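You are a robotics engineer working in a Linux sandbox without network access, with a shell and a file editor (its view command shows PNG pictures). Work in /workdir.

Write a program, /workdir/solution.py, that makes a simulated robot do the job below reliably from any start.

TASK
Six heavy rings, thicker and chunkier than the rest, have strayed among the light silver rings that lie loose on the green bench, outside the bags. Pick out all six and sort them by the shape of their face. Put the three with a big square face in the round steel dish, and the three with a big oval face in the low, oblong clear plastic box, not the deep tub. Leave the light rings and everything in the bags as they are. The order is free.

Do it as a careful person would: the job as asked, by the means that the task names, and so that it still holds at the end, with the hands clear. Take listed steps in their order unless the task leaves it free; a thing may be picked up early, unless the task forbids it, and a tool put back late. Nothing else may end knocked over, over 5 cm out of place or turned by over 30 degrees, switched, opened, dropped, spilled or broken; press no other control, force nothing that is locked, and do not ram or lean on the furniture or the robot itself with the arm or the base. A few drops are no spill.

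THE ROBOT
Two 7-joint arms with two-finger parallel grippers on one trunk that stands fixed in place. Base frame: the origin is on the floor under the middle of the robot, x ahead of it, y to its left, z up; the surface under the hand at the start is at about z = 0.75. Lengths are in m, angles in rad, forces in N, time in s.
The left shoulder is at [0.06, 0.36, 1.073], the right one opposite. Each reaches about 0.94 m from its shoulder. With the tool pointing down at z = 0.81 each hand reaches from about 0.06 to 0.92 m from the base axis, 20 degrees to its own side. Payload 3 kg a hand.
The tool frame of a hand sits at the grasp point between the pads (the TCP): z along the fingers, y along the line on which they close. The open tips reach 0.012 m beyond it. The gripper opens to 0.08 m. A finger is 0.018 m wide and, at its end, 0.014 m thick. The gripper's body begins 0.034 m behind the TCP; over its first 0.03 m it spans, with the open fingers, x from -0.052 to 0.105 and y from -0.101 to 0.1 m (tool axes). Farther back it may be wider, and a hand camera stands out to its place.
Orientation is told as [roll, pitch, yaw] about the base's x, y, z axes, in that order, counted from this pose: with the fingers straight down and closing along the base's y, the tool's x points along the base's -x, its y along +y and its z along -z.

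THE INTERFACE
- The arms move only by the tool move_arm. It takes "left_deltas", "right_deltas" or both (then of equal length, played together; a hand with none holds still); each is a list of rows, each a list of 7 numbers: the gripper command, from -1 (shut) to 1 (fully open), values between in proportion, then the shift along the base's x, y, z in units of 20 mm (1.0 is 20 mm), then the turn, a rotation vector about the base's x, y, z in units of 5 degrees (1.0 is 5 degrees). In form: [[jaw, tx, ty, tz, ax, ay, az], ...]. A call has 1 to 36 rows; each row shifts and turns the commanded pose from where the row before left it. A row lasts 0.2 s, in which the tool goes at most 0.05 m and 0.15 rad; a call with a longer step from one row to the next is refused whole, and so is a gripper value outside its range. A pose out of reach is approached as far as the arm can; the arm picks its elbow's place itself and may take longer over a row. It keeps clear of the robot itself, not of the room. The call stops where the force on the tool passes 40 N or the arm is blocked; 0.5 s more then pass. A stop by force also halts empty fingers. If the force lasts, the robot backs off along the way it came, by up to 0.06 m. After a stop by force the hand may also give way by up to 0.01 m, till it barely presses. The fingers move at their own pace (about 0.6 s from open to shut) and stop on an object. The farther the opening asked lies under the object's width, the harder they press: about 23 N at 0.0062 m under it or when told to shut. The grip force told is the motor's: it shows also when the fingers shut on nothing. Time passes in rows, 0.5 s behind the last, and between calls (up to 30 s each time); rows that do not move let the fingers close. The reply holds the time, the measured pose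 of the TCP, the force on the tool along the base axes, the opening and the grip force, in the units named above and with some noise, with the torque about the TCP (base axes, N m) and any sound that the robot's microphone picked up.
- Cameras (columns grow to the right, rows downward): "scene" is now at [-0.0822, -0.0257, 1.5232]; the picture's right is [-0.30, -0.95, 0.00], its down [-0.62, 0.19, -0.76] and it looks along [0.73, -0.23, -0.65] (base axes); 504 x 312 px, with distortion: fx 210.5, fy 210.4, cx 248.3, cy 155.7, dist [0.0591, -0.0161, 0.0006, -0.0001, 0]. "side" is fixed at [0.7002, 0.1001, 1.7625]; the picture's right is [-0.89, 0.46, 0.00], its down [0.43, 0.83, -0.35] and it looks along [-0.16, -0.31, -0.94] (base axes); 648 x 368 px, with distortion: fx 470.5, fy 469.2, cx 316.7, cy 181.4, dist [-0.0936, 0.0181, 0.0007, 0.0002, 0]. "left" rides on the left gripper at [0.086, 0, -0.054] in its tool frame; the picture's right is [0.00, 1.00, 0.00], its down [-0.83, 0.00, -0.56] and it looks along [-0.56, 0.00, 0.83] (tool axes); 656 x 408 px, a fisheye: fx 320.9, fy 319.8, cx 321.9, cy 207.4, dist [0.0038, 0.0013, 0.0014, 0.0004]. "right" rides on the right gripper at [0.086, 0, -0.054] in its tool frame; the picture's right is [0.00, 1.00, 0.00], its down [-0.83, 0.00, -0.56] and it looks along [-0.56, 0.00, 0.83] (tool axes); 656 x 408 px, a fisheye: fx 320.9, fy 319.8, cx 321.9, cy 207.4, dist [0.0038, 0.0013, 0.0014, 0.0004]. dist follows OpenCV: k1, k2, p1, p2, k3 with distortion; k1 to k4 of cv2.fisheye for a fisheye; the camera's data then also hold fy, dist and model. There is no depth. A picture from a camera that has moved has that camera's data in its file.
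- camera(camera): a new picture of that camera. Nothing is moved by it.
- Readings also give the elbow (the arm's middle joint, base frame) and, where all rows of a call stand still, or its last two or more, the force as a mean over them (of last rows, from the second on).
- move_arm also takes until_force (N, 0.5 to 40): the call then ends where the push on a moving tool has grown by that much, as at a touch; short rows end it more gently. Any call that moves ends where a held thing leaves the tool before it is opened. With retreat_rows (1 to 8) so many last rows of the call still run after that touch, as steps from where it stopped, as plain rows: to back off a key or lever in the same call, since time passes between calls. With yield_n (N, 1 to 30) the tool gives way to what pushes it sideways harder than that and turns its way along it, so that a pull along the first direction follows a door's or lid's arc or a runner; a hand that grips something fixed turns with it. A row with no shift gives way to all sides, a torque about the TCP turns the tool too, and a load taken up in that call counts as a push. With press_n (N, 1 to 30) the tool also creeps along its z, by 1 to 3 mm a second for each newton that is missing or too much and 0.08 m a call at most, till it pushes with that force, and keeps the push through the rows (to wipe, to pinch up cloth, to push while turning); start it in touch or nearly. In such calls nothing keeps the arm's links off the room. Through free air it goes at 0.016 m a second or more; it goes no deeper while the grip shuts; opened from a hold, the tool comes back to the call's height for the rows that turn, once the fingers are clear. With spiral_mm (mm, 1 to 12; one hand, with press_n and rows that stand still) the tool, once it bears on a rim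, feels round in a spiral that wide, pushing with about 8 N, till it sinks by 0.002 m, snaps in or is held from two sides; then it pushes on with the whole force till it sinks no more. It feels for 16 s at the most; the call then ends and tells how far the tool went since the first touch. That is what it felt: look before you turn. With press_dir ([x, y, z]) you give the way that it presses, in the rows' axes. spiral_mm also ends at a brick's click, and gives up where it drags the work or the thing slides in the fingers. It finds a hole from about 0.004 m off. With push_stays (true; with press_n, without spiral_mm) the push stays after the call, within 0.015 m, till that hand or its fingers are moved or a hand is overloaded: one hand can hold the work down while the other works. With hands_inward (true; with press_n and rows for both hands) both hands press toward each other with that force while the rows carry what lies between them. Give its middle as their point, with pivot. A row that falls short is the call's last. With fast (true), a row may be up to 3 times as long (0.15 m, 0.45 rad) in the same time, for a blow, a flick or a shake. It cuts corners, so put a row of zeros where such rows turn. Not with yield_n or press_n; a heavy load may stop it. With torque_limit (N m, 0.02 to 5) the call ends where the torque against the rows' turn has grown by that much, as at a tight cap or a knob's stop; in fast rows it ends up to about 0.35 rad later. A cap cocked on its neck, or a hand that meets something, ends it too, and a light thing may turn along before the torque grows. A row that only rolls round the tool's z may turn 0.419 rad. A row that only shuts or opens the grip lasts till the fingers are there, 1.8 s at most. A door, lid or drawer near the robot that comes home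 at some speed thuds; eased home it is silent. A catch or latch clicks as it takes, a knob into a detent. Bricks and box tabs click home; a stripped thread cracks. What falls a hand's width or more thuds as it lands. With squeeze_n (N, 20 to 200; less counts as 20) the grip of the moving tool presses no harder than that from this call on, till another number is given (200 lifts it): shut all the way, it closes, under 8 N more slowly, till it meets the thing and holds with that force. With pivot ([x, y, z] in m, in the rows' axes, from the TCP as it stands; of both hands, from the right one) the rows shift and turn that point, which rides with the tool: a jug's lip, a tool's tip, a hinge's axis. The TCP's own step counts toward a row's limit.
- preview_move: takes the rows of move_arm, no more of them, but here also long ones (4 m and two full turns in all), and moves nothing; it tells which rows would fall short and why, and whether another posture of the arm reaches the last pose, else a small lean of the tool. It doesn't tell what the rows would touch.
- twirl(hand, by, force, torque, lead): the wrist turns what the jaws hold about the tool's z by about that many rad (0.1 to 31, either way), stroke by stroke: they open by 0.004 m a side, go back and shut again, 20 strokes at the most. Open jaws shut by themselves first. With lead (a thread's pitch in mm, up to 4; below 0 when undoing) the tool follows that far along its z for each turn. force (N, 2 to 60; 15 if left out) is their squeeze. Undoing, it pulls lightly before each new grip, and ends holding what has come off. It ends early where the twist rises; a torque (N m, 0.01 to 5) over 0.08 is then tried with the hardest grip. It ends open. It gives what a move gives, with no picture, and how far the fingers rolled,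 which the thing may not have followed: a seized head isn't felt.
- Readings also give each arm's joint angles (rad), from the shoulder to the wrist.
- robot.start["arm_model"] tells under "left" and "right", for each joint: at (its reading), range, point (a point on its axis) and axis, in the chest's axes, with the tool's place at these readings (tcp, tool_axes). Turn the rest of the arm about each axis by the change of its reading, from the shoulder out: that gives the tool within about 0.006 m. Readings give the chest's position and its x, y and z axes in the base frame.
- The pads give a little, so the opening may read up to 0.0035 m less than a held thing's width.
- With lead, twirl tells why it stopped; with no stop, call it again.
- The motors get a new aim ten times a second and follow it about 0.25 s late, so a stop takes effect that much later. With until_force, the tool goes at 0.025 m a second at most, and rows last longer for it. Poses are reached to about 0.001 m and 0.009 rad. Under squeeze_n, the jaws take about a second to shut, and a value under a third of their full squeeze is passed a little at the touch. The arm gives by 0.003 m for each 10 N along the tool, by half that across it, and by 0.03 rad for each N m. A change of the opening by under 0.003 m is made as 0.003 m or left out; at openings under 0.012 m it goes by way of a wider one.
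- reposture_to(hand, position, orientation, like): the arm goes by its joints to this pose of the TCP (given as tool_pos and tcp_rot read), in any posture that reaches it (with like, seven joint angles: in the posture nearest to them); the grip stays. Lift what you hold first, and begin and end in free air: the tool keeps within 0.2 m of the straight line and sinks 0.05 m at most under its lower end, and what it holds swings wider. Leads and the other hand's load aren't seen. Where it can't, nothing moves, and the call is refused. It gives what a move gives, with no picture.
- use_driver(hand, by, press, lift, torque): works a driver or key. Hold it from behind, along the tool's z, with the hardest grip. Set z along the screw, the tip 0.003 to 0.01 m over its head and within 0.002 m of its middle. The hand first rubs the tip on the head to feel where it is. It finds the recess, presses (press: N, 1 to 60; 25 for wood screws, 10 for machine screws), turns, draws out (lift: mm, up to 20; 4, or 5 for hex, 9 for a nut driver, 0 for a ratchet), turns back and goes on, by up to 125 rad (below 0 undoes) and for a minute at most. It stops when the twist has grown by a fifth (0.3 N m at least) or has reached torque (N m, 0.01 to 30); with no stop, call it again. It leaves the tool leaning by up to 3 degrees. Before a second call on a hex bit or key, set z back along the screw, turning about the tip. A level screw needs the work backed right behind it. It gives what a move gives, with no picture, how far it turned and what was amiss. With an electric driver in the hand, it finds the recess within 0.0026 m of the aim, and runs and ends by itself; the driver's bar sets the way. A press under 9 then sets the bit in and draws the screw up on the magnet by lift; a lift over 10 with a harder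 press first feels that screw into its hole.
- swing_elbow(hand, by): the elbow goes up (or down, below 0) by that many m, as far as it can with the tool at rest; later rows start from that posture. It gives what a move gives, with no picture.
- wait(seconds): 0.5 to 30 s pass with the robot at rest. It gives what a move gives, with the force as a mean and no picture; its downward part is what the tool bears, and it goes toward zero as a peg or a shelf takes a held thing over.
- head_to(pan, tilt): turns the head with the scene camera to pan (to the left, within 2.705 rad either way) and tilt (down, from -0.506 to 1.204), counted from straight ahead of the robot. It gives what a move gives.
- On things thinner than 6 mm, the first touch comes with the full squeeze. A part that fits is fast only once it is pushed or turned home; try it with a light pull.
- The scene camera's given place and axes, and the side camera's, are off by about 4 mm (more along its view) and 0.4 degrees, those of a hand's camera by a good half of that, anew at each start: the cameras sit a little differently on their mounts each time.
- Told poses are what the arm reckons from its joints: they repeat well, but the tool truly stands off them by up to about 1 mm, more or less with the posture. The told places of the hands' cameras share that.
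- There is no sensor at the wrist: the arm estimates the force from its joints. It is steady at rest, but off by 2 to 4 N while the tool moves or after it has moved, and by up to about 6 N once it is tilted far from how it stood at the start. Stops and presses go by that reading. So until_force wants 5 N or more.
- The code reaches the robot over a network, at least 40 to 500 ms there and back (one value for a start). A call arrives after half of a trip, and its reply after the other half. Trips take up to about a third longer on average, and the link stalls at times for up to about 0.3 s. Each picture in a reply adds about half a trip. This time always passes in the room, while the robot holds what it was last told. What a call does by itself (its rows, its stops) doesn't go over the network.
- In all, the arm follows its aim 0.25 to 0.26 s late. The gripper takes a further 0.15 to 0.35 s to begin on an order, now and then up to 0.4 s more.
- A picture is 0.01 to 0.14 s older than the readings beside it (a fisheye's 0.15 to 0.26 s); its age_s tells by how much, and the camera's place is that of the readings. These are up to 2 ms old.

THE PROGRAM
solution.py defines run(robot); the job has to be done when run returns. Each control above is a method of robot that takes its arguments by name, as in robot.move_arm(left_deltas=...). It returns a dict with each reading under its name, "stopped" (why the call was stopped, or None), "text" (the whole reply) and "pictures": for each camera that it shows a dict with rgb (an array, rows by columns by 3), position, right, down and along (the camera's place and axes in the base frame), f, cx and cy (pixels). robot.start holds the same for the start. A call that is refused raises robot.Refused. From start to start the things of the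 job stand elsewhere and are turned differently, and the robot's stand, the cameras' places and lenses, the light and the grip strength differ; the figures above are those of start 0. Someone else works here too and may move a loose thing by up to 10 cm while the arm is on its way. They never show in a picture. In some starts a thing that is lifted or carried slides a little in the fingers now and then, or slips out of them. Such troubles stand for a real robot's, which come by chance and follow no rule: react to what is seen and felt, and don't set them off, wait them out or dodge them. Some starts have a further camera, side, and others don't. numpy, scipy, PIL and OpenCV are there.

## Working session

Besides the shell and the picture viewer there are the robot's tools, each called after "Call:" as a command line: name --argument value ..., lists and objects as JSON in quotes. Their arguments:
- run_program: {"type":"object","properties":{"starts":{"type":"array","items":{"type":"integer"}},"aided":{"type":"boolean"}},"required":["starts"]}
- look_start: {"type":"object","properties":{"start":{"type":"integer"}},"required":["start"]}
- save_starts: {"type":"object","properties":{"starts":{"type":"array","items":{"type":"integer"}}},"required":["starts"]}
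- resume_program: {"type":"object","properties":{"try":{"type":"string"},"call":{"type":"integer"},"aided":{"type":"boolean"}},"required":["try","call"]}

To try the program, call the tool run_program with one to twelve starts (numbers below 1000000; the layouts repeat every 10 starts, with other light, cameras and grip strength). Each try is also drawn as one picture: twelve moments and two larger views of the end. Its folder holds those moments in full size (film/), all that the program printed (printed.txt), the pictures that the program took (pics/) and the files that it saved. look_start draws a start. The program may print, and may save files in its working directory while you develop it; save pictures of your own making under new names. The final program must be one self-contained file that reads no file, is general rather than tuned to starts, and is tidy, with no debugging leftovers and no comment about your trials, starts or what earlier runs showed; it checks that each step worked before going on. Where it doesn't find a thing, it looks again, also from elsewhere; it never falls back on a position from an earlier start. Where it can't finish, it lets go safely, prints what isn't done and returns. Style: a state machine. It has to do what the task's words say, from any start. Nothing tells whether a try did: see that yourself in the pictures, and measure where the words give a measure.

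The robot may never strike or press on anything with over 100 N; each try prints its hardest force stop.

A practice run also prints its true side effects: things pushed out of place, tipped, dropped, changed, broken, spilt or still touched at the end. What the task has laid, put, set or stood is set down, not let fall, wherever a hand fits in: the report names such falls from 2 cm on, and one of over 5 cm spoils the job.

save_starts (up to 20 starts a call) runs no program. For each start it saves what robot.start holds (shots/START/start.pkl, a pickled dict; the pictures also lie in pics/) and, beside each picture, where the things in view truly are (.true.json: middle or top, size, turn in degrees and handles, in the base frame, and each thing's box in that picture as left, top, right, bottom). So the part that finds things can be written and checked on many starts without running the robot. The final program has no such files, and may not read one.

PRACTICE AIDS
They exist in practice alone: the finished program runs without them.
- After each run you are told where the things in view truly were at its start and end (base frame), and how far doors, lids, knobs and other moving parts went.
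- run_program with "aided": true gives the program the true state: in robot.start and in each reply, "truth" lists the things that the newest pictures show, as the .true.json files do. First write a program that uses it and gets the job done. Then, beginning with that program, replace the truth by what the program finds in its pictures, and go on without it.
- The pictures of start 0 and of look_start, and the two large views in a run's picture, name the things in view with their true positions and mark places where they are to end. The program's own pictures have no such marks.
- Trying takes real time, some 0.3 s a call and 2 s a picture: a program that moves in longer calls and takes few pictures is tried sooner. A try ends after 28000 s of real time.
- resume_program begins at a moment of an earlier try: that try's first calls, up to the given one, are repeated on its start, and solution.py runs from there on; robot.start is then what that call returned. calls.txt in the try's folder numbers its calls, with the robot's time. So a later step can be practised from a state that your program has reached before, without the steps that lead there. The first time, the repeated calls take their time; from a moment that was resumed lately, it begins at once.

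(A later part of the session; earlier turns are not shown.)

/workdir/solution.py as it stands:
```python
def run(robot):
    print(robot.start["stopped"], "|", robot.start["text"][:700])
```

Call:
resume_program --try "runs/016_start207" --call 174

```text
start 207: the program ran to its end; ended at 268 s after 0 calls; force stops 1, the hardest at 40 N; side effects: none; picture: runs/017_start207/film.png
truly, at the start (base frame, m): heavy square ring middle [0.774, -0.348, 0.756], turned -71.0 degrees; steel weighing dish middle [0.379, -0.351, 0.771], turned -4.0 degrees; heavy square ring middle [0.601, -0.382, 0.756], turned -42.0 degrees; heavy square ring middle [0.582, -0.221, 0.756], turned 102.0 degrees; heavy oval ring middle [0.802, -0.4, 0.756], turned 53.0 degrees; lidded ring box middle [0.553, 0.133, 0.78], turned 8.0 degrees; heavy oval ring middle [0.645, -0.212, 0.756], turned 146.0 degrees; heavy oval ring middle [0.71, -0.255, 0.756], turned 175.0 degrees; small signet ring middle [0.718, -0.533, 0.755], turned -38.0 degrees; faceted band ring middle [0.714, 0.111, 0.759], turned -20.0 degrees; small signet ring middle [0.748, -0.515, 0.753], turned 124.0 degrees; domed ring middle [0.721, -0.578, 0.758], turned -118.0 degrees; faceted band ring middle [0.699, 0.159, 0.757], turned -83.0 degrees; small signet ring middle [0.747, -0.523, 0.761], turned -27.0 degrees; small signet ring middle [0.734, -0.562, 0.76], turned -111.0 degrees; faceted band ring middle [0.721, 0.147, 0.767], turned -58.0 degrees
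truly, at the end (base frame, m): heavy square ring middle [0.367, -0.371, 0.77], turned -100.0 degrees; steel weighing dish middle [0.379, -0.351, 0.771], turned -4.0 degrees; heavy square ring middle [0.368, -0.331, 0.77], turned -45.0 degrees; heavy square ring middle [0.401, -0.349, 0.77], turned 106.0 degrees; heavy oval ring middle [0.802, -0.4, 0.756], turned 53.0 degrees; lidded ring box middle [0.553, 0.133, 0.78], turned 8.0 degrees; heavy oval ring middle [0.534, 0.141, 0.76], turned -82.0 degrees; heavy oval ring middle [0.556, 0.12, 0.76], turned -84.0 degrees; upper lamp arm middle [0.552, 0.531, 1.137], turned to -0.0 degrees (shut -35.0, open 25.0); lower lamp arm middle [0.415, 0.604, 0.973], turned to -0.0 degrees (shut -25.0, open 15.0); small signet ring middle [0.718, -0.533, 0.755], turned -38.0 degrees; small signet ring middle [0.748, -0.515, 0.753], turned 124.0 degrees; domed ring middle [0.721, -0.578, 0.758], turned -118.0 degrees; small signet ring middle [0.708, -0.603, 0.753], turned 109.0 degrees; small signet ring middle [0.744, -0.54, 0.756], turned -161.0 degrees; small signet ring middle [0.747, -0.523, 0.761], turned -27.0 degrees
truly, parts that move: upper lamp arm turns from -35 (shut) to 25 (open) degrees: -0 at the start, -0 to -0 on the way, -0 at the end; lower lamp arm turns from -25 (shut) to 15 (open) degrees: -0 at the start, -0 to -0 on the way, -0 at the end
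None | time_s: 267.6
left_tool_pos: [0.2198, 0.3598, 1.2001]
left_tcp_rot: [0.0, 0.0, 0.002]
left_ft_force: [0.4, -0.3, 2.2]
left_wrist_torque: [-0.04, 0.04, 0.0]
left_grip_width: 0.08
left_finger_force: 0.1
left_joint angles: [0.367, -1.325, -0.148, 2.628, -0.148, 1.833, 0.291]
left_elbow: [-0.2029, 0.4742, 1.229]
right_tool_pos: [0.367, -0.3717, 0.8502]
right_tcp_rot: [0.002, -0.005, 1.424]
right_ft_force: [-0.1, 0.2, -0.1]
right_wrist_torque: [0.0, -0.13, -0.13]
right_grip_width: 0.0307
right_finger_force: 0.0
right_joint angles: [-0.611, -0.215, 0.705, 2.998, 0.445, 0.34, -1.765]
right_elbow: [0.0859, -0.3131, 1.395]
right joints allow a turn about the tool's z of: [4.363, -2.094]
chest positio
```

Call:
resume_program --try "runs/016_start207" --call 132

```text
start 207: the program ran to its end; ended at 200 s after 0 calls; force stops 1, the hardest at 40 N; side effects: bagged heavy is still touched; picture: runs/018_start207/film.png
truly, at the start (base frame, m): heavy square ring middle [0.774, -0.348, 0.756], turned -71.0 degrees; steel weighing dish middle [0.379, -0.351, 0.771], turned -4.0 degrees; heavy square ring middle [0.601, -0.382, 0.756], turned -42.0 degrees; heavy square ring middle [0.582, -0.221, 0.756], turned 102.0 degrees; heavy oval ring middle [0.802, -0.4, 0.756], turned 53.0 degrees; lidded ring box middle [0.553, 0.133, 0.78], turned 8.0 degrees; heavy oval ring middle [0.645, -0.212, 0.756], turned 146.0 degrees; heavy oval ring middle [0.71, -0.255, 0.756], turned 175.0 degrees; small signet ring middle [0.718, -0.533, 0.755], turned -38.0 degrees; faceted band ring middle [0.714, 0.111, 0.759], turned -20.0 degrees; small signet ring middle [0.748, -0.515, 0.753], turned 124.0 degrees; domed ring middle [0.721, -0.578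, 0.758], turned -118.0 degrees; faceted band ring middle [0.699, 0.159, 0.757], turned -83.0 degrees; small signet ring middle [0.747, -0.523, 0.761], turned -27.0 degrees; small signet ring middle [0.734, -0.562, 0.76], turned -111.0 degrees; faceted band ring middle [0.721, 0.147, 0.767], turned -58.0 degrees
truly, at the end (base frame, m): heavy square ring middle [0.774, -0.348, 0.756], turned -71.0 degrees; steel weighing dish middle [0.379, -0.351, 0.771], turned -4.0 degrees; heavy square ring middle [0.368, -0.331, 0.77], turned -45.0 degrees; heavy square ring middle [0.401, -0.349, 0.77], turned 106.0 degrees; heavy oval ring middle [0.802, -0.4, 0.756], turned 53.0 degrees; lidded ring box middle [0.553, 0.133, 0.78], turned 8.0 degrees; heavy oval ring middle [0.645, -0.211, 0.756], turned 146.0 degrees; heavy oval ring middle [0.556, 0.12, 0.76], turned -84.0 degrees; small signet ring middle [0.816, -0.237, 0.753], turned 46.0 degrees; faceted band ring middle [0.822, -0.135, 0.753], turned -10.0 degrees; slim ring middle [0.838, -0.179, 0.757], turned -55.0 degrees; small signet ring middle [0.786, -0.074, 0.753], turned -45.0 degrees; domed ring middle [0.841, -0.217, 0.755], turned 47.0 degrees; slim ring middle [0.842, -0.154, 0.752], turned -79.0 degrees; small signet ring middle [0.846, -0.176, 0.759], turned 24.0 degrees; small signet ring middle [0.834, -0.295, 0.753], turned 31.0 degrees
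truly, parts that move: upper lamp arm turns from -35 (shut) to 25 (open) degrees: -0 at the start, -0 to -0 on the way, -0 at the end; lower lamp arm turns from -25 (shut) to 15 (open) degrees: -0 at the start, -0 to -0 on the way, -0 at the end
None | time_s: 199.8
left_tool_pos: [0.2196, 0.3598, 1.2002]
left_tcp_rot: [0.0, 0.0, 0.002]
left_ft_force: [1.3, 0.8, 1.0]
left_mean force: [1.29, 0.78, 0.98]
left_wrist_torque: [-0.12, 0.08, -0.01]
left_grip_width: 0.08
left_finger_force: 0.0
left_joint angles: [0.368, -1.325, -0.148, 2.628, -0.15, 1.833, 0.293]
left_elbow: [-0.2031, 0.475, 1.2288]
right_tool_pos: [0.6474, -0.2121, 0.7638]
right_tcp_rot: [-0.004, -0.002, -0.552]
right_ft_force: [0.4, -0.9, 0.6]
right_mean force: [0.48, -0.82, 0.91]
right_wrist_torque: [0.13, -0.03, 0.14]
right_grip_width: 0.0218
right_finger_force: 30.6
right_joint angles: [0.08, 0.682, 0.159, 1.965, -0.215, 0.511, 0.942]
right_elbow: [0.3212, -0.326, 1.2669]
rig
```

```bash
cd /workdir && cp dev/main.py solution.py && md5sum solution.py dev/main.py runs/016_start207/solution.py; wc -l solution.py; ls runs | tail -30; ls runs/016_start207; head -60 runs/016_start207/calls.txt
```

```text
3ef44552e447d35a61536e28c8f92007  solution.py
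3ef44552e447d35a61536e28c8f92007  dev/main.py
3ef44552e447d35a61536e28c8f92007  runs/016_start207/solution.py
1212 solution.py
014_start134
014_start135
014_start136
014_start137
014_start138
014_start139
015_start121
015_start123
015_start124
015_start127
015_start140
015_start142
015_start145
015_start146
015_start148
015_start149
016_start200
016_start201
016_start202
016_start203
016_start204
016_start205
016_start206
016_start207
016_start208
016_start209
016_start210
016_start211
017_start207
018_start207
calls.txt
film
film.png
pics
printed.txt
solution.py
1 3.4 s move_arm
2 5.0 s move_arm
3 5.2 s camera
4 8.3 s move_arm
5 8.5 s camera
6 10.6 s move_arm
7 10.8 s camera
8 13.1 s move_arm
9 13.3 s camera
10 15.6 s move_arm
11 15.8 s camera
12 22.0 s move_arm
13 22.1 s camera
14 24.5 s move_arm
15 24.6 s camera
16 27.0 s move_arm
17 27.1 s camera
18 43.6 s move_arm
19 43.8 s camera
20 44.4 s preview_move
21 46.0 s move_arm
22 46.2 s camera
23 46.9 s preview_move
24 50.1 s move_arm
25 50.3 s camera
26 50.9 s preview_move
27 52.2 s move_arm
28 56.0 s move_arm
29 56.2 s camera
30 56.5 s preview_move
31 57.8 s move_arm
32 59.0 s move_arm
33 63.2 s move_arm
34 63.4 s camera
35 65.9 s move_arm
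36 67.4 s move_arm
37 69.1 s move_arm
38 69.3 s preview_move
39 72.2 s move_arm
40 72.3 s camera
41 73.0 s preview_move
42 74.3 s move_arm
43 74.4 s camera
44 79.6 s move_arm
45 81.2 s move_arm
46 82.6 s move_arm
47 82.8 s preview_move
48 84.1 s move_arm
49 84.3 s camera
50 87.7 s move_arm
51 87.8 s camera
52 88.3 s preview_move
53 90.0 s move_arm
54 90.1 s camera
55 90.7 s preview_move
56 95.0 s move_arm
57 95.1 s camera
58 95.8 s preview_move
59 97.0 s move_arm
60 100.9 s move_arm
```

```bash
cd /workdir && cat runs/016_start207/printed.txt | head -80
```

```text
Square ring 1 lies in the dish.
Square ring 2 lies in the dish.
Oval ring 1 lies in the box.
Oval ring 2 lies in the box.
Square ring 3 lies in the dish.
Oval ring 3 lies in the box.
Done: three square rings lie in the dish and three oval rings in the box.
```

```bash
cd /workdir && cat dev/tail_trace.py; sed -n 1,330p dev/main.py
```

```text
def _traced(name):
    inner = getattr(Job, name)

    def method(job):
        r = lambda v: None if v is None else [round(float(x), 3) for x in np.ravel(v)]
        a, g = job.arm, job.ring
        with open("trace.txt", "a") as f:
            print(name.upper(), a and (a.side[0], r(a.pose.pos), r(a.pose.yaw), r(a.pose.lean), a.opening),
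                  g and (r(g.xy), round(g.rank, 2), r(g.rim), g.shape), [r(v.pose) for v in job.vessels.values()], file=f)
            if name == "choose":
                print("   spots", [(r(g.xy), round(g.rank, 2)) for g in sorted(job.spots, key=lambda g: -g.rank)[:8]], file=f)
        return inner(job)
    setattr(Job, name, method)


for _name in [s.name.lower() for s in State] + ["identify_by_place"]:
    _traced(_name)
"""Sorts six heavy signet rings by their face: square into the steel dish, oval into the low box.

Everything is found with the hand cameras. The job is a state machine (class Job):

    SURVEY -> CHOOSE -> INSPECT -> IDENTIFY -> GRASP -> CARRY -> PLACE -> VERIFY -> CHOOSE ...

RELAY passes a ring to the other arm, RECOVER follows a move that failed, FINISH clears the hands.
Lengths are in metres and angles in radians, in the base frame unless they are said to be otherwise.
"""
import math
from dataclasses import dataclass
from enum import Enum, auto

import cv2
import numpy as np
from scipy.optimize import least_squares
from scipy.spatial.transform import Rotation

# The bench.
BENCH_Z = 0.75
AREA = ((0.24, 1.0), (-0.72, 0.46))     # x and y range that is searched and mapped
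CLEAR_Z = 0.85                          # from this TCP height on, the hand passes over bags and vessels

# A heavy ring lies on its side, tilted, since it is much wider at the face than at the back.
RINGS_PER_SHAPE = 3
RING_RADIUS = 0.012
RING_Z = 0.757
RIM_Z, RIM_TILT = 0.7618, 0.35          # its upper rim
FACE_Z, FACE_TILT = 0.7582, 0.18        # its face
FACE_PIXEL = 0.00025                    # the scale at which a face is compared with the patterns

# Ranks of spots, by how like a heavy ring they look.
LIKELY, PROBABLE, POSSIBLE = 1.14, 0.95, 0.6

# The hand, in its tool frame.
FINGERS_DOWN = np.diag([-1.0, 1.0, -1.0])
CAMERA_AT = np.array([0.086, 0.0, -0.055])
CAMERA_AXES = np.array([[0.0, 1.0, 0.0], [-0.8264, 0.0, -0.563], [-0.563, 0.0, 0.8264]])
PAD_MIDDLES = np.array([[0.0, -0.0455, 0.0035], [0.0, 0.0455, 0.0035]])
OPEN, GRASP_OPENING, RELEASE_PLAY, EMPTY_WIDTH = 0.08, 0.038, 0.009, 0.005

# The arm.
WRIST_REACH = 0.703
FULL_RANGE = 0.875                      # level distance from the shoulder that a leaning hand still reaches
RING_RANGE, VESSEL_RANGE = 0.83, 0.79   # the same, up to which an arm works with ease
TOUCH_FORCE = 8                         # N

# Places to survey from (TCP x, y, z, yaw, lean of the fingers along x), and their shifts when it is repeated.
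SURVEY_ROUTE = (
    (0.49, -0.36, 1.07, 0.0, -0.3), (0.49, 0.02, 1.07, 0.0, -0.3),
    (0.60, 0.03, 0.95, 0.0, -0.05), (0.66, -0.17, 0.95, 0.0, -0.12), (0.66, -0.38, 0.95, 0.0, -0.12),
    (0.76, -0.40, 0.96, 3.0, 0.35), (0.75, -0.18, 0.96, 3.1, 0.35), (0.66, 0.04, 0.96, 3.2, 0.35),
)
SURVEY_SHIFTS = ((0.0, 0.0, 0.0), (-0.02, -0.08, -0.02), (-0.08, 0.06, 0.0))


class Trouble(Exception):
    """A move could not be planned or did not arrive."""


class Slipped(Exception):
    """The held ring has left the fingers."""


# ---------------------------------------------------------------------------------------- geometry

def wrap(angle, period=2 * math.pi):
    return (angle + period / 2) % period - period / 2


def unit(angle):
    return np.stack([np.cos(angle), np.sin(angle)], -1)


def length(vectors):
    return np.linalg.norm(vectors, axis=-1)


def turned(xy, angle):
    cos, sin = np.cos(angle), np.sin(angle)
    return np.stack([xy[..., 0] * cos - xy[..., 1] * sin, xy[..., 0] * sin + xy[..., 1] * cos], -1)


def at_height(xy, z):
    xy = np.asarray(xy, float)
    return np.concatenate([xy, np.broadcast_to(z, xy.shape[:-1])[..., None]], -1)


def combinations(*values):
    """All combinations of the given values, one row each."""
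    return np.stack(np.meshgrid(*values, indexing="ij"), -1).reshape(-1, len(values))


def square_grid(half, step):
    ticks = np.arange(-round(half / step), round(half / step) + 1) * step
    return np.stack(np.meshgrid(ticks, ticks, indexing="ij"), -1)


def area_grid(step):
    return np.stack(np.meshgrid(*(np.arange(*span, step) for span in AREA), indexing="ij"), -1)


def disc(radius, step, inner=0.0):
    r = length(square_grid(radius, step))
    return ((r >= inner) & (r <= radius)).astype(np.uint8)


def disc_mean(image, radius, step, inner=0.0):
    kernel = disc(radius, step, inner).astype(np.float32)
    return cv2.filter2D(image.astype(np.float32), -1, kernel / kernel.sum())


def blur(image, sigma):
    return cv2.GaussianBlur(image, (0, 0), sigma)


def peaks(image, spacing, floor, most):
    """Indices of the highest local maxima of an image."""
    top = (image >= cv2.dilate(image, np.ones((spacing, spacing), np.uint8))) & (image > floor)
    return [tuple(index) for index in np.argwhere(top)[np.argsort(-image[top])[:most]]]


def climb(score, start, step, rounds):
    """Pattern search for a maximum of score, which rates rows of parameters."""
    moves = combinations(*[(0, -1, 1) if size else (0,) for size in step]) * step
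    for _ in range(rounds):
        values = score(start + moves)
        best = int(np.argmax(values))
        start = start + moves[best]
        if best == 0:
            moves = moves / 2
    return float(values[best]), start


def tool_axes(yaw, lean):
    """The tool's axes as columns. lean points where the fingertips swing to, its length is the angle."""
    tilt = Rotation.from_rotvec(at_height(np.asarray(lean)[..., ::-1] * (1, -1), 0.0))
    spin = Rotation.from_rotvec(np.multiply.outer(yaw, (0.0, 0.0, 1.0)))
    return (tilt * spin).as_matrix() @ FINGERS_DOWN


def sight_line(target, eye):
    return target + (eye - target) * np.linspace(0.1, 0.7, 13)[:, None]


def hand_points(opening):
    """Points on the underside of the hand in the tool frame: (fingers, body with camera)."""
    fingers = [(x, side * (opening / 2 + out), z) for x in (-0.009, 0, 0.009) for side in (-1, 1)
               for out, z in ((0, 0.012), (0.007, 0.012), (0.014, 0.012), (0.02, -0.014), (0.026, -0.022))]
    body = [(x, y, -0.034) for x in (-0.022, 0.022) for y in np.linspace(-0.102, 0.102, 17)]
    body += [(0, -0.102, -0.034), (0, 0.102, -0.034), (-0.052, -0.018, -0.044), (-0.052, 0.018, -0.044)]
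    body += [(x, y, z) for x, z in ((0.075, -0.06), (0.095, -0.048), (0.113, -0.07)) for y in (-0.015, 0.015)]
    return np.array(fingers), np.array(body)


@dataclass
class Pose:
    """A pose of the TCP, or many of them."""
    pos: np.ndarray
    yaw: np.ndarray
    lean: np.ndarray

    def __getitem__(self, index):
        return Pose(self.pos[index], self.yaw[index], self.lean[index])

    @property
    def axes(self):
        return tool_axes(self.yaw, self.lean)

    def place(self, points):
        """Where points of the tool frame lie."""
        return self.pos[..., None, :] + points @ np.swapaxes(self.axes, -1, -2)

    def drawn_back(self, z):
        """This pose, drawn back along the fingers until it is at least that high."""
        along = self.axes[..., 2]
        rise = np.maximum(z - self.pos[..., 2:], 0.0)
        return Pose(self.pos + along / along[..., 2:] * rise, self.yaw, self.lean)


# ---------------------------------------------------------------------------------------- pictures

def fisheye(picture, points):
    """Pixels of points that are given in the camera's own axes."""
    off_axis = length(points[..., :2]) + 1e-9
    angle = np.arctan2(off_axis, points[..., 2])
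    bent = angle * np.polyval([*picture["dist"][::-1], 1.0], angle * angle)
    scale = (bent / off_axis)[..., None] * (picture["f"], picture["fy"])
    return points[..., :2] * scale + (picture["cx"], picture["cy"])


def hand_pixels(picture, points, mount_error=0.0):
    return fisheye(picture, (np.asarray(points) - CAMERA_AT) @ CAMERA_AXES.T - mount_error)


def find_mount_error(pictures):
    """How far the camera sits off its told place, from where the open hand's black pads show."""
    brightness = np.max([blur(p["rgb"], 1.0).max(-1) for p in pictures], 0)
    found = []
    for u, v in hand_pixels(pictures[0], PAD_MIDDLES).astype(int):
        window = brightness[v - 55:v + 56, u - 55:u + 56]
        black, usual = np.percentile(window, (10, 50))
        pad = (window < black + 0.35 * (usual - black)).astype(np.uint8)
        pad = cv2.morphologyEx(pad, cv2.MORPH_OPEN, np.ones((9, 9), np.uint8))
        count, _, stats, middles = cv2.connectedComponentsWithStats(pad)
        if count < 2:
            return np.zeros(3)
        found.append(middles[1 + np.argmax(stats[1:, cv2.CC_STAT_AREA])] + (u - 55, v - 55))
    fit = least_squares(lambda error: (hand_pixels(pictures[0], PAD_MIDDLES, error) - found).ravel(),
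                        np.zeros(3), x_scale=1e-3)
    return fit.x if np.abs(fit.fun).max() < 4 and length(fit.x) < 0.015 else np.zeros(3)


def log_colours(picture):
    return np.log(blur(picture["rgb"].astype(np.float32), 0.6) + 12)


def find_bench_tint(pictures):
    """Log of red over green on the bare bench, the greenest thing that fills much of the pictures."""
    colours = np.array([log_colours(p)[20:280:2, 100:550:2] for p in pictures])
    return float(np.percentile(colours[..., 0] - colours[..., 1], 25)) + 0.05


class View:
    """A hand camera's picture, as layers that are read at points in space."""

    def __init__(self, picture, mount_error, bench_tint, opening):
        self.picture = picture
        self.axes = np.array([picture["right"], picture["down"], picture["along"]], float)
        self.eye = np.array(picture["position"], float) + mount_error @ self.axes
        colours = log_colours(picture)
        self.red, self.green = colours[..., 0].copy(), colours[..., 1].copy()
        self.thing = np.clip((blur(self.red - self.green, 0.8) - bench_tint - 0.14) / 0.2, 0, 1)
        self.seen = self._past_the_hand(opening)

    def _past_the_hand(self, opening):
        middle = np.array([self.picture["cx"], self.picture["cy"]])
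        corners = [(0.009, opening / 2 + 0.014, 0.012), (-0.009, opening / 2, 0.012)]
        (outer, tip), (inner, _) = hand_pixels(self.picture, corners) - middle
        v, u = np.indices(self.red.shape) - middle[::-1, None, None]
        below = v - tip + 18
        beside = (np.abs(u) > outer + 16 + below) & (below < 80)
        between = (np.abs(u) < inner - 18) & (below < 95) & (opening > 0.035)
        seen = ((below < 0) | beside | between) & (np.hypot(u, v) < 1.04 * self.picture["f"])
        seen[[0, -1]] = seen[:, [0, -1]] = False
        return seen.astype(np.float32)

    def read(self, points, *layers):
        """The layers' values at an array of points, one array for each layer."""
        pixels = fisheye(self.picture, (points - self.eye) @ self.axes.T).astype(np.float32)
        pixels = pixels.reshape(-1, *pixels.shape[-2:])
        return [cv2.remap(layer, pixels, None, cv2.INTER_LINEAR, borderMode=cv2.BORDER_REPLICATE)
                .reshape(points.shape[:-1]) for layer in layers]

    def sees(self, xy, vessels):
        """Which places on the bench show well: steeply enough, and behind neither hand nor vessel."""
        points = at_height(xy, RING_Z)
        seen = self.read(points, self.seen)[0] > 0.99
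        return seen & (length(self.slope(xy)) < 1.35) & self.passes(xy, vessels, 0.005)

    def slope(self, xy):
        """How far the line of sight from a place on the bench goes sideways for each metre that it rises."""
        return (self.eye[:2] - xy) / (self.eye[2] - RING_Z)

    def passes(self, xy, vessels, margin):
        """Which lines of sight to places on the bench pass the vessels."""
        return np.all([vessel.distance(xy + self.slope(xy) * (z - RING_Z), z) > margin
                       for vessel in vessels for z in np.linspace(RING_Z, vessel.rim, 4)], 0)

    def shows_bare(self, xy):
        """Whether there is only bench where a ring at this place would be."""
        return self.read(at_height(xy + square_grid(0.008, 0.001), RIM_Z), self.thing)[0].mean() < 0.12


# ------------------------------------------------------------------------------------------- rings

@dataclass(eq=False)
class Ring:
    """A spot that may hold a heavy ring, with what is known about it so far."""
    xy: np.ndarray
    rank: float
    rim: np.ndarray = None      # x, y, radius of its upper rim, and the direction of its face
    across: float = 0.0         # the best direction for the fingers to close along
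    shape: str = None

    def take_rim(self, rim):
        self.rim, self.across = rim, rim[3] + math.pi / 2
        self.xy = rim[:2] + 0.0013 * unit(rim[3])


def rim_points(rims, radius):
    """Points on circles in the planes of the rims."""
    local = radius[..., None, None] * unit(np.linspace(0, 2 * math.pi, 28, endpoint=False))
    xy = rims[..., None, :2] + turned(local * (math.cos(RIM_TILT), 1), rims[..., 3:])
    return at_height(xy, RIM_Z + local[..., 0] * math.sin(RIM_TILT))


def fit_rim(view, xy, span, known=None):
    """Fits the bright, tilted upper rim of a lying heavy ring near xy. Returns (score, rim)."""
    def score(rims):
        on, inside, outside = (view.read(rim_points(rims, rims[:, 2] + step), view.red)[0]
                               for step in (0, -0.0026, 0.0026))
        value = (np.tanh((on - inside) / 1.2) + 0.6 * np.tanh((on - outside) / 1.2)).mean(-1)
        if known is not None:
            value = value - 0.5 * (rims[:, 3] - known[3]) ** 2 - (220 * (rims[:, 2] - known[2])) ** 2
        return value

    steps = np.arange(-span, span + 1e-6, 0.0016 if known is None else 0.001)
    radii, facings = ((0.0085, 0.0098), np.arange(8) * math.pi / 4) if known is None else known[2:]
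    rims = combinations(xy[0] + steps, xy[1] + steps, radii, facings)
    fits = [climb(score, rim, (0.0008, 0.0008, 0.0005, 0.3), 12) for rim in rims[np.argsort(-score(rims))[:3]]]
    return max(fits, key=lambda fit: fit[0])


def bore_darkness(view, rim):
    """How much darker than the bench around it the bore is; that of a thin, light ring hardly is."""
    bore, = view.read(rim_points(rim, rim[2] * np.array([0.2, 0.4, 0.6])), view.green)
    around = rim[:2] + np.array([0.021, 0.025])[:, None, None] * unit(np.linspace(0, 2 * math.pi, 28))
    thing, green = view.read(at_height(around, RING_Z), view.thing, view.green)
    return float(np.median(green[thing <= np.median(thing)]) - bore.mean())


def find_rings(view, vessels):
    """Dark holes with a bright rim and small lone blobs, ranked by how like a heavy ring they look."""
    step = 0.0015
    grid = area_grid(step)
    thing, red, green = view.read(at_height(grid, RIM_Z), view.thing, view.red, view.green)
    seen = view.sees(grid, vessels)
    usable = disc_mean(seen, 0.012, step) > 0.85
    around = disc_mean(thing * seen, 0.027, step, 0.019)
```

```bash
cd /workdir && sed -n 330,780p dev/main.py
```

```text
    around = disc_mean(thing * seen, 0.027, step, 0.019)
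    blob = disc_mean(thing * seen, 0.012, step) - around
    hole = np.minimum(disc_mean(red, 0.0115, step, 0.007) - disc_mean(red, 0.004, step) - 0.5 * around,
                      disc_mean(green, 0.024, step, 0.016) - disc_mean(green, 0.004, step))
    rings = []
    for index in peaks(hole * usable, 13, 0.25, 12) + peaks(blob * usable, 13, 0.2, 12):
        if all(length(grid[index] - ring.xy) > 0.014 for ring in rings):
            score, rim = fit_rim(view, grid[index], 0.0064)
            bore = np.clip(bore_darkness(view, rim), 0, min(0.6, 2 * abs(score)))
            rank = min(score, 0.7) + bore - 1.3 * around[index]
            rings.append(Ring(rim[:2] if score > 0.4 else grid[index], float(rank)))
    return rings


def find_lump(view, xy, vessels):
    """Middle and long direction of a ring-sized thing near xy, seen from straight above, or None."""
    step = 0.0005
    grid = xy + square_grid(0.035, step)
    thing, = view.read(at_height(grid, RIM_Z), view.thing)
    mask = ((thing > 0.4) & view.passes(grid, vessels, 0.003)).astype(np.uint8)
    mask = cv2.morphologyEx(mask, cv2.MORPH_CLOSE, disc(0.003, step))
    lumps = []
    for contour in cv2.findContours(mask, cv2.RETR_EXTERNAL, cv2.CHAIN_APPROX_NONE)[0]:
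        (column, row), sides, angle = cv2.minAreaRect(contour)
        middle = grid[0, 0] + np.array([row, column]) * step
        if 0.016 < max(sides) * step < 0.032 and min(sides) * step > 0.009 and length(middle - xy) < 0.018:
            lumps.append((middle, (math.pi / 2 if sides[0] > sides[1] else 0.0) - math.radians(angle)))
    return min(lumps, key=lambda lump: length(lump[0] - xy), default=None)


def relief(image):
    return blur(image, 1.6) - blur(image, 6)


def face_pattern(shape, scale):
    """The highlights and grooves of a face, drawn in millimetres about its middle."""
    y, x = np.moveaxis(square_grid(0.0075, FACE_PIXEL) * (-1000, 1000) / scale, -1, 0)

    def spot(side, up, width, height):
        return np.exp(-((np.abs(x) - side) / width) ** 4 - ((y - up) / height) ** 2)

    def oval(width, height):
        return np.exp(-((np.hypot(x / width, (y - 1.1) / height) - 1) * width / 0.6) ** 2)

    if shape == "square":       # straight upper edge, a cross in relief, straight lower edge
        drawing = (spot(0, 5.6, 3.9, 1.0) + spot(2.1, 0.2, 1.3, 1.1) + 0.6 * spot(0, -2.7, 0.8, 0.9)
                   + 0.5 * spot(0, -5.2, 5.5, 1.1))
    else:                       # a boss in an oval groove, with a highlight above and below
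        drawing = (spot(0, 4.6, 1.8, 0.8) + 1.2 * spot(0, -6.2, 1.3, 0.9) - 0.3 * oval(5.1, 5.4)
                   + 0.25 * oval(3.9, 4.0) * (y > 0) + 0.25 * oval(6.2, 6.6) * (y < -1))
    return relief(drawing.astype(np.float32))


def read_face(view, rim):
    """'square' or 'oval' where the ring's face matches one pattern well and clearly better, else None."""
    down, side = np.moveaxis(square_grid(0.012, FACE_PIXEL), -1, 0)
    local = np.stack([rim[2] + 0.003 + down * math.sin(FACE_TILT), side], -1)
    points = at_height(rim[:2] + turned(local, rim[3]), FACE_Z - down * math.cos(FACE_TILT))
    face = relief(view.read(points, view.red)[0])[10:-10, 10:-10]
    (worse, _), (better, shape) = sorted(
        (max(cv2.matchTemplate(face, face_pattern(shape, scale), cv2.TM_CCOEFF_NORMED).max()
             for scale in (0.92, 1.0, 1.08)), shape) for shape in ("square", "oval"))
    return shape if better > 0.56 and better - worse > 0.17 else None


# ------------------------------------------------------------------------------- vessels and bench

class Vessel:
    """The dish or the box: a rounded rectangle at its rim, narrower by taper at its foot."""

    def __init__(self, name, half, corner, taper, rim, floor):
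        self.name, self.half, self.corner = name, np.array(half), corner
        self.taper, self.rim, self.floor = taper, rim, floor
        self.round = half[0] == half[1]
        self.pose = None        # x, y, direction of the long axis
        self.count = 0          # rings seen to lie in it
        rays = unit(np.linspace(0, 2 * math.pi, 72, endpoint=False))[:, None] * np.arange(0.03, 0.1, 1e-4)[:, None]
        self.outline = rays[np.arange(len(rays)), np.abs(self._local_distance(rays)).argmin(1)]
        normals = self.outline - np.clip(self.outline, corner - self.half, self.half - corner)
        self.normals = normals / length(normals)[:, None]

    def _local_distance(self, xy):
        beyond = np.abs(xy) - (self.half - self.corner)
        x, y = beyond[..., 0], beyond[..., 1]
        return np.hypot(np.maximum(x, 0), np.maximum(y, 0)) + np.minimum(np.maximum(x, y), 0) - self.corner

    def distance(self, xy, z):
        """Level distance from the wall at height z; below zero inside."""
        depth = np.clip((self.rim - z) / (self.rim - BENCH_Z), 0, 1)
        return self._local_distance(turned(xy - self.pose[:2], -self.pose[2])) + self.taper * depth

    def _outline_score(self, view, poses):
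        """How well the outlines at these poses part something grey from the green bench."""
        normals = turned(self.normals, poses[:, 2:])
        edge = poses[:, None, :2] + turned(self.outline, poses[:, 2:])
        if not self.round:      # the foot of the clear box shows outside its rim; the dish mirrors the bench
            shrink = (view.eye[2] - self.rim) / (view.eye[2] - BENCH_Z)
            foot = view.eye[:2] + (edge - self.taper * normals - view.eye[:2]) * shrink
            edge = np.where(((foot - edge) * normals).sum(-1, keepdims=True) > 0, foot, edge)
        points = edge + np.multiply.outer((-0.005, -0.002, 0.002, 0.005), normals)
        thing, red, seen = view.read(at_height(points, self.rim), view.thing, view.red, view.seen)
        contrast = thing[:2].mean(0) - thing[2:].mean(0)
        brighter = np.clip((red[1] - red[2] - 0.1) / 0.3, 0, 1) * thing[:2].prod(0)
        contrast = np.maximum(contrast, brighter)       # against a shadow or the floor, only brightness tells
        return (contrast * seen.min(0)).sum(-1) / np.maximum(seen.min(0).sum(-1), 48)

    def _guesses(self, view):
        step = 0.003
        grid = area_grid(step)
        thing, seen = view.read(at_height(grid, self.rim - 0.006), view.thing, view.seen)
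        angles = [0.0] if self.round else np.arange(18) * math.pi / 18
        responses = []
        for angle in angles:
            distance = self._local_distance(turned(square_grid(0.108, step), -angle))
            parts = (distance < -0.012, np.abs(distance + 0.007) < 0.005, np.abs(distance - 0.009) < 0.005)
            kernel = sum(weight * part / part.sum() for weight, part in zip((0.4, 0.6, -1.0), parts))
            responses.append(cv2.filter2D((thing - 0.5) * seen, -1, kernel, borderType=cv2.BORDER_CONSTANT))
        best_angle = np.argmax(responses, 0)
        return [np.append(grid[index], angles[best_angle[index]])
                for index in peaks(np.max(responses, 0), 9, 0.35, 6)]

    def _refine(self, view, pose):
        steps = np.arange(-5, 6) * 0.0035
        turns = 0.0 if self.round else np.arange(-2, 3) * 0.07
        poses = combinations(pose[0] + steps, pose[1] + steps, pose[2] + turns)
        start = poses[np.argmax(self._outline_score(view, poses))]
        return climb(lambda rows: self._outline_score(view, rows), start,
                     (0.0017, 0.0017, 0.0 if self.round else 0.035), 8)

    def locate(self, views):
        """Takes the pose from the nearest view that shows it well. Returns whether any did."""
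        def needed(pose):       # away from where it stood, the fit has to be better
            jump = np.inf if self.pose is None else length(pose[:2] - self.pose[:2])
            return np.interp(jump, (0.005, 0.02), (0.74, 0.83))

        fits = []
        for view in views:
            tries = [] if self.pose is None else [self._refine(view, self.pose)]
            if not tries or tries[0][0] < 0.88:
                tries += [self._refine(view, guess) for guess in self._guesses(view)]
            fits += [(score - length(pose[:2] - view.eye[:2]), pose) for score, pose in tries if score > needed(pose)]
        if fits:
            self.pose = max(fits, key=lambda fit: fit[0])[1]
        return bool(fits)

    def contents(self, view):
        """Places of the rings inside: patches of sharp detail on the smooth floor."""
        step = 0.0005
        local = square_grid(0.075, step)
        xy = self.pose[:2] + turned(local, self.pose[2])
        inside = self._local_distance(local) < -self.taper - 0.002
        green, = view.read(at_height(xy, self.floor + 0.004), view.green)
        if not self.round:      # glare on the plastic is no ring
            green = np.minimum(green, np.median(green[inside]))
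        detail = np.clip((np.abs(blur(green, 1.8) - blur(green, 0.9)) - 0.006) / 0.024, 0, 1) * inside
        rings = []
        while len(rings) <= RINGS_PER_SHAPE:
            density = disc_mean(detail, RING_RADIUS, step)
            index = np.unravel_index(density.argmax(), density.shape)
            if density[index] < (0.33 if self.round else 0.2):
                break
            rings.append(xy[index])
            detail[length(local - local[index]) < 0.016] = 0
        return np.reshape(rings, (-1, 2))


class Bench:
    """A map of what lies on the bench, other than the two vessels. What was not seen counts as taken."""
    STEP = 0.002
    LOOSE_TOP, PILE_TOP, BAG_TOP = 0.778, 0.796, 0.82

    def __init__(self, vessels):
        self.vessels = vessels
        self.grid = area_grid(self.STEP)
        self.things = np.ones(self.grid.shape[:2], np.uint8)
        self.pale = np.zeros_like(self.things)

    def update(self, views):
        """Redraws what the views show, each place from the nearest of them."""
        nearest = np.full(self.things.shape, np.inf)
        points = at_height(self.grid, RING_Z)
        for view in views:
            distance = length(points - view.eye)
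            use = view.sees(self.grid, self.vessels) & (distance < nearest)
            thing, green = view.read(points, view.thing, view.green)
            bare = use & (thing < 0.2)
            if bare.any():
                nearest[use] = distance[use]
                self.things[use] = thing[use] > 0.55
                self.pale[use] = ((thing > 0.55) & (green > np.median(green[bare])))[use]
        for vessel in self.vessels:
            covered = vessel.distance(self.grid, vessel.rim) < 0.008
            self.things[covered] = self.pale[covered] = 0

    def distance_to(self, mask):
        """A function that gives the level distance of places from the marked cells."""
        cells = cv2.distanceTransform(1 - mask, cv2.DIST_L2, 5) * self.STEP

        def distance(xy):
            index = np.rint((xy - self.grid[0, 0]) / self.STEP).astype(int)
            index = np.clip(index, 0, np.array(cells.shape) - 1)
            return cells[index[..., 0], index[..., 1]]
        return distance

    def without(self, mask, xy):
        return mask if xy is None else mask * (length(self.grid - xy) > 0.021)

    def crowding(self, xy):
        """The share of the bench around a ring that other things take."""
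        distance = length(self.grid - xy)
        return self.things[(distance > 0.018) & (distance < 0.03)].mean()

    def clearance(self, ring_at=None, into=None):
        """A function that gives how far points stay from all but the ring at ring_at and the vessel into."""
        def patches(mask, radius):
            mask = self.without(mask, ring_at) * on_bench[:, None]
            return self.distance_to(cv2.morphologyEx(mask, cv2.MORPH_OPEN, disc(radius, self.STEP)))

        on_bench = np.logical_or.accumulate(self.things.mean(1) < 0.3)
        layers = ((self.distance_to(self.without(self.things, ring_at)), self.LOOSE_TOP),
                  (patches(self.things, 0.028), self.PILE_TOP), (patches(self.pale, 0.012), self.BAG_TOP))
        vessels = [vessel for vessel in self.vessels if vessel is not into]

        def clearance(points):
            xy, z = points[..., :2], points[..., 2]
            gaps = [np.maximum(distance(xy), z - top) for distance, top in layers]
            gaps += [np.maximum(vessel.distance(xy, z), z - vessel.rim) for vessel in vessels]
            return np.min(gaps, 0)
        return clearance


# -------------------------------------------------------------------------------------------- arms

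class Arm:
    """One arm with its gripper and its camera."""

    def __init__(self, robot, side):
        self.robot, self.side = robot, side
        self.mirror = 1 if side == "right" else -1
        self.shoulder = np.array([0.06, -0.36 * self.mirror, 1.073])
        self.asked, self.holding = OPEN, False
        self.samples, self.mount_error, self.bench_tint = [], np.zeros(3), 0.0
        self._take(robot.start)

    def _take(self, reply):
        self.opening = reply[f"{self.side}_grip_width"]
        self.joints = reply[f"{self.side}_joint angles"]
        pos = np.array(reply[f"{self.side}_tool_pos"], float)
        axes = Rotation.from_euler("xyz", reply[f"{self.side}_tcp_rot"]).as_matrix() @ FINGERS_DOWN
        along = axes[:, 2]
        lean = along[:2] / max(length(along[:2]), 1e-9) * math.atan2(length(along[:2]), -along[2])
        spin = FINGERS_DOWN @ tool_axes(0.0, lean).T @ axes @ FINGERS_DOWN
        by_wrist = self.bearing(pos) - self.mirror * self.joints[6]
        self.pose = Pose(pos, by_wrist + wrap(math.atan2(spin[1, 0], spin[0, 0]) - by_wrist), lean)

    def bearing(self, place):
        return math.atan2(place[1] - self.shoulder[1], place[0] - self.shoulder[0])

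    def range_to(self, place):
        return float(length(place[:2] - self.shoulder[:2]))

    def yaws(self, place, step):
        """The yaws that the wrist allows at a place."""
        return self.bearing(place) + self.mirror * np.arange(-1.9, 3.5, step)

    def leans(self, place):
        directions = unit(self.bearing(place) + np.arange(8) * math.pi / 4)
        return np.vstack([np.zeros(2)] + [angle * directions for angle in (0.07, 0.14, 0.22, 0.32, 0.44)])

    def reaches(self, poses):
        along = poses.axes[..., 2]
        to_flange = poses.pos - 0.207 * along - self.shoulder
        ahead = (to_flange * along).sum(-1)
        return np.hypot(ahead, length(to_flange - ahead[..., None] * along) - 0.088) < WRIST_REACH

    def _row(self, shift=(0, 0, 0), turn=(0, 0, 0)):
        return [2 * self.asked / OPEN - 1, *shift, *turn]

    def _rows(self, path, step, swing_step):
        rows, start = [], self.pose
        for goal in path:
            swing = abs(goal.yaw - start.yaw) + length(goal.lean - start.lean)
            count = max(1, math.ceil(length(goal.pos - start.pos) / step), math.ceil(swing / swing_step))
            axes = tool_axes(np.linspace(start.yaw, goal.yaw, count + 1), np.linspace(start.lean, goal.lean, count + 1))
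            turns = Rotation.from_matrix(axes[1:] @ np.swapaxes(axes[:-1], 1, 2)).as_rotvec() / math.radians(5)
            shift = (goal.pos - start.pos) / count / 0.02
            rows += [self._row(shift.tolist(), turn) for turn in turns.tolist()]
            start = goal
        return rows

    def _play(self, rows, **options):
        """Plays rows. Returns whether they all ran."""
        stopped = None
        while rows and not stopped:
            reply = self.robot.move_arm(**{f"{self.side}_deltas": rows[:36]}, **options)
            rows, stopped = rows[36:], reply["stopped"]
            self._take(self.robot.wait(seconds=0.5) if stopped and self.holding else reply)
            if self.holding and self.opening < EMPTY_WIDTH:
                self.holding = False
                raise Slipped
        return not stopped

    def can_go(self, goal):
        path = [self.pose.drawn_back(CLEAR_Z), goal.drawn_back(CLEAR_Z), goal]
        reply = self.robot.preview_move(**{f"{self.side}_deltas": self._rows(path, 0.2, 0.6)})
        return not any("fall short" in key for key in reply)

    def move(self, *path):
        """Moves through free air and comes to rest."""
        self._play(self._rows(path, 0.03 if self.holding else 0.04, 0.14) + [self._row()] * 2)
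        if length(self.pose.pos - path[-1].pos) > 0.01 or abs(self.pose.yaw - path[-1].yaw) > 0.1:
            raise Trouble("the hand did not arrive")

    def lower(self, goal):
        """Feels its way down to goal. Returns how far above it a touch has stopped the hand."""
        self._play(self._rows([goal], 0.004, 0.05) + [self._row()] * 2, until_force=TOUCH_FORCE)
        return self.pose.pos[2] - goal.pos[2]

    def rise(self, z=CLEAR_Z):
        if self.pose.pos[2] < z - 0.005:
            self._play(self._rows([self.pose.drawn_back(z)], 0.02, 0.14))
            if self.pose.pos[2] < z - 0.015:
                raise Trouble("the hand did not come up")

    def travel(self, goal, via=None):
        """Goes up, across (by way of the place via) and down to goal."""
        self.rise()
        above = goal.drawn_back(CLEAR_Z)
        if via is None:
            self.move(above)
        else:
            self.move(Pose(at_height(via, CLEAR_Z), (self.pose.yaw + goal.yaw) / 2, (self.pose.lean + goal.lean) / 2),
                      above)
        if goal.pos[2] < CLEAR_Z - 0.001 and self.lower(goal) > 0.004:
            raise Trouble("something is in the way of the hand")

    def set_opening(self, opening):
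        """Sets the opening for the moves to come."""
        self.asked, self.holding = min(opening, OPEN), False

    def grip(self):
        """Shuts the fingers. Returns whether they hold something the size of a ring."""
        self.set_opening(0.0)
        self._play([self._row()])
        self.holding = 2 * EMPTY_WIDTH < self.opening < 2.4 * RING_RADIUS
        return self.holding

    def release(self, opening=0.0):
        self.set_opening(max(opening, self.opening + RELEASE_PLAY))
        self._play([self._row()])

    def retire(self):
        """Comes up with an empty hand, and opens it wide for the moves to come."""
        self.rise()
        self.set_opening(OPEN)

    def tidy_elbow(self):
        """Brings an elbow that has swung out to the side back above the arm."""
        if abs(self.joints[2]) > 0.7:
            bearing = self.bearing(self.pose.pos)
            like = [self.mirror * bearing, 0.3, 0.0, 2.0, 0.0, 0.9, self.mirror * (bearing - self.pose.yaw)]
            angles = Rotation.from_matrix(self.pose.axes @ FINGERS_DOWN).as_euler("xyz")
            try:
                self._take(self.robot.reposture_to(hand=self.side, position=self.pose.pos.tolist(),
                                                   orientation=angles.tolist(), like=[float(q) for q in like]))
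            except self.robot.Refused:
                pass

    def park(self, parked=True):
        """Takes the hand out of the other arm's way, or brings it back to the bench's edge."""
        edge, aside = (Pose(np.array([x, -self.mirror * y, z]), 0.0, np.zeros(2))
                       for x, y, z in ((0.35, 0.25, 1.12), (0.22, 0.36, 1.2)))
        self.retire()
        self.move(*([edge, aside] if parked else [edge]))

    def look(self):
        picture = self.robot.camera(camera=self.side)["pictures"][self.side]
        if self.opening > OPEN - 0.002 and len(self.samples) < 5:
            self.samples.append(picture)
            self.mount_error, self.bench_tint = find_mount_error(self.samples), find_bench_tint(self.samples)
        return View(picture, self.mount_error, self.bench_tint, self.opening)


# ---------------------------------------------------------------------------------------- planning

def best_pose(arm, poses, cost, opening, clearance, sight=None, sight_weight=1.0):
    """The cheapest pose that the arm reaches, with room for the hand and a free line to the point sight."""
    hand = np.vstack(hand_points(opening))
    swept = np.vstack([hand - (0, 0, back) for back in (0.0, 0.02, 0.045)])

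    def risk(some):
        gaps = clearance(some.place(swept))
        value = 600 * np.clip(0.009 - gaps.min(-1), 0, None) + 0.2 * (gaps <= 0).sum(-1)
        if sight is not None:
            ray = sight_line(sight, some.place(CAMERA_AT[None]))
            value += sight_weight * 500 * np.clip(0.006 - clearance(ray).min(-1), 0, None)
        return value

    cost = np.where(arm.reaches(poses) & arm.reaches(poses.drawn_back(CLEAR_Z)), cost, np.inf)
    order = np.argsort(cost)[:min(np.isfinite(cost).sum(), 6000)]
    total, rated = np.full(len(cost), np.inf), 0
    for _ in range(8):
        while rated < len(order) and cost[order[rated]] < total.min():
            some = order[rated:rated + 200]
            total[some] = cost[some] + risk(poses[some])
            rated += len(some)
        best = int(np.argmin(total))
        if not np.isfinite(total[best]):
            break
        if arm.can_go(poses[best]):
            return poses[best]
        alike = (np.abs(poses.yaw - poses.yaw[best]) < 0.25) & (length(poses.lean - poses.lean[best]) < 0.1)
        total[alike], cost[alike] = np.inf, np.inf
        order = np.concatenate([order[:rated], order[rated:][~alike[order[rated:]]]])
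    raise Trouble("the arm can't get there")


def plan_view(arm, target, yaw_cost, standoffs, heights, clearance):
    """A pose from which the camera sees the point target; the first standoff and height are preferred."""
    yaws, leans = arm.yaws(target, 0.1), arm.leans(target)
    i, j, k, m = combinations(*(np.arange(len(values)) for values in (yaws, leans, standoffs, heights))).T
    axes = tool_axes(yaws[i], leans[j])
    camera = axes @ CAMERA_AT
    xy = target[:2] - np.array(standoffs)[k, None] * unit(yaws[i]) - camera[:, :2]
    poses = Pose(at_height(xy, np.array(heights)[m]), yaws[i], leans[j])
    right, down, ahead = CAMERA_AXES @ np.einsum("nij,ni->jn", axes, target - poses.pos - camera)
    off_picture = (np.clip(np.abs(np.arctan2(down, ahead) + 0.02) - 0.33, 0, None)
                   + np.clip(np.abs(np.arctan2(right, ahead)) - 0.12, 0, None))
    cost = (yaw_cost(poses.yaw) + 0.03 * np.abs(poses.yaw - arm.pose.yaw) + 3 * length(poses.lean)
            + 0.3 * (k + m) + 20 * off_picture)
    return best_pose(arm, poses, cost, arm.opening if arm.holding else arm.asked, clearance, target)


def plan_grasp(arm, ring, clearance):
    """A pose with the ring between the pads and the fingertips just above the bench."""
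    yaws, leans = arm.yaws(ring.xy, 0.1), arm.leans(ring.xy)
    i, j = combinations(np.arange(len(yaws)), np.arange(len(leans))).T
    poses = Pose(np.zeros((len(i), 3)), yaws[i], leans[j])
    axes = poses.axes
    z = BENCH_Z + 0.002 - poses.place(hand_points(GRASP_OPENING)[0])[..., 2].min(-1)
    poses.pos = at_height(ring.xy, RING_Z) + axes[..., 2] / axes[:, 2:, 2] * (z - RING_Z)[:, None]
    cost = (2 * np.abs(np.cos(poses.yaw - ring.across)) + 0.3 * np.abs(poses.yaw - arm.pose.yaw)
            + 6 * length(poses.lean) + 25 * np.abs(axes[:, 2, 1]))
    cost[poses.place(hand_points(GRASP_OPENING)[1])[..., 2].min(-1) < BENCH_Z + 0.012] = np.inf
    return best_pose(arm, poses, cost, GRASP_OPENING, clearance, at_height(ring.xy, RIM_Z), 0.3)


def plan_release(arm, vessel, contents, hang, clearance):
    """A pose in the vessel, as low as the hand fits, with ring and fingers clear of the rings in it."""
    if vessel.round:
        slots = 0.023 * unit(np.arange(12) * math.pi / 6)
```

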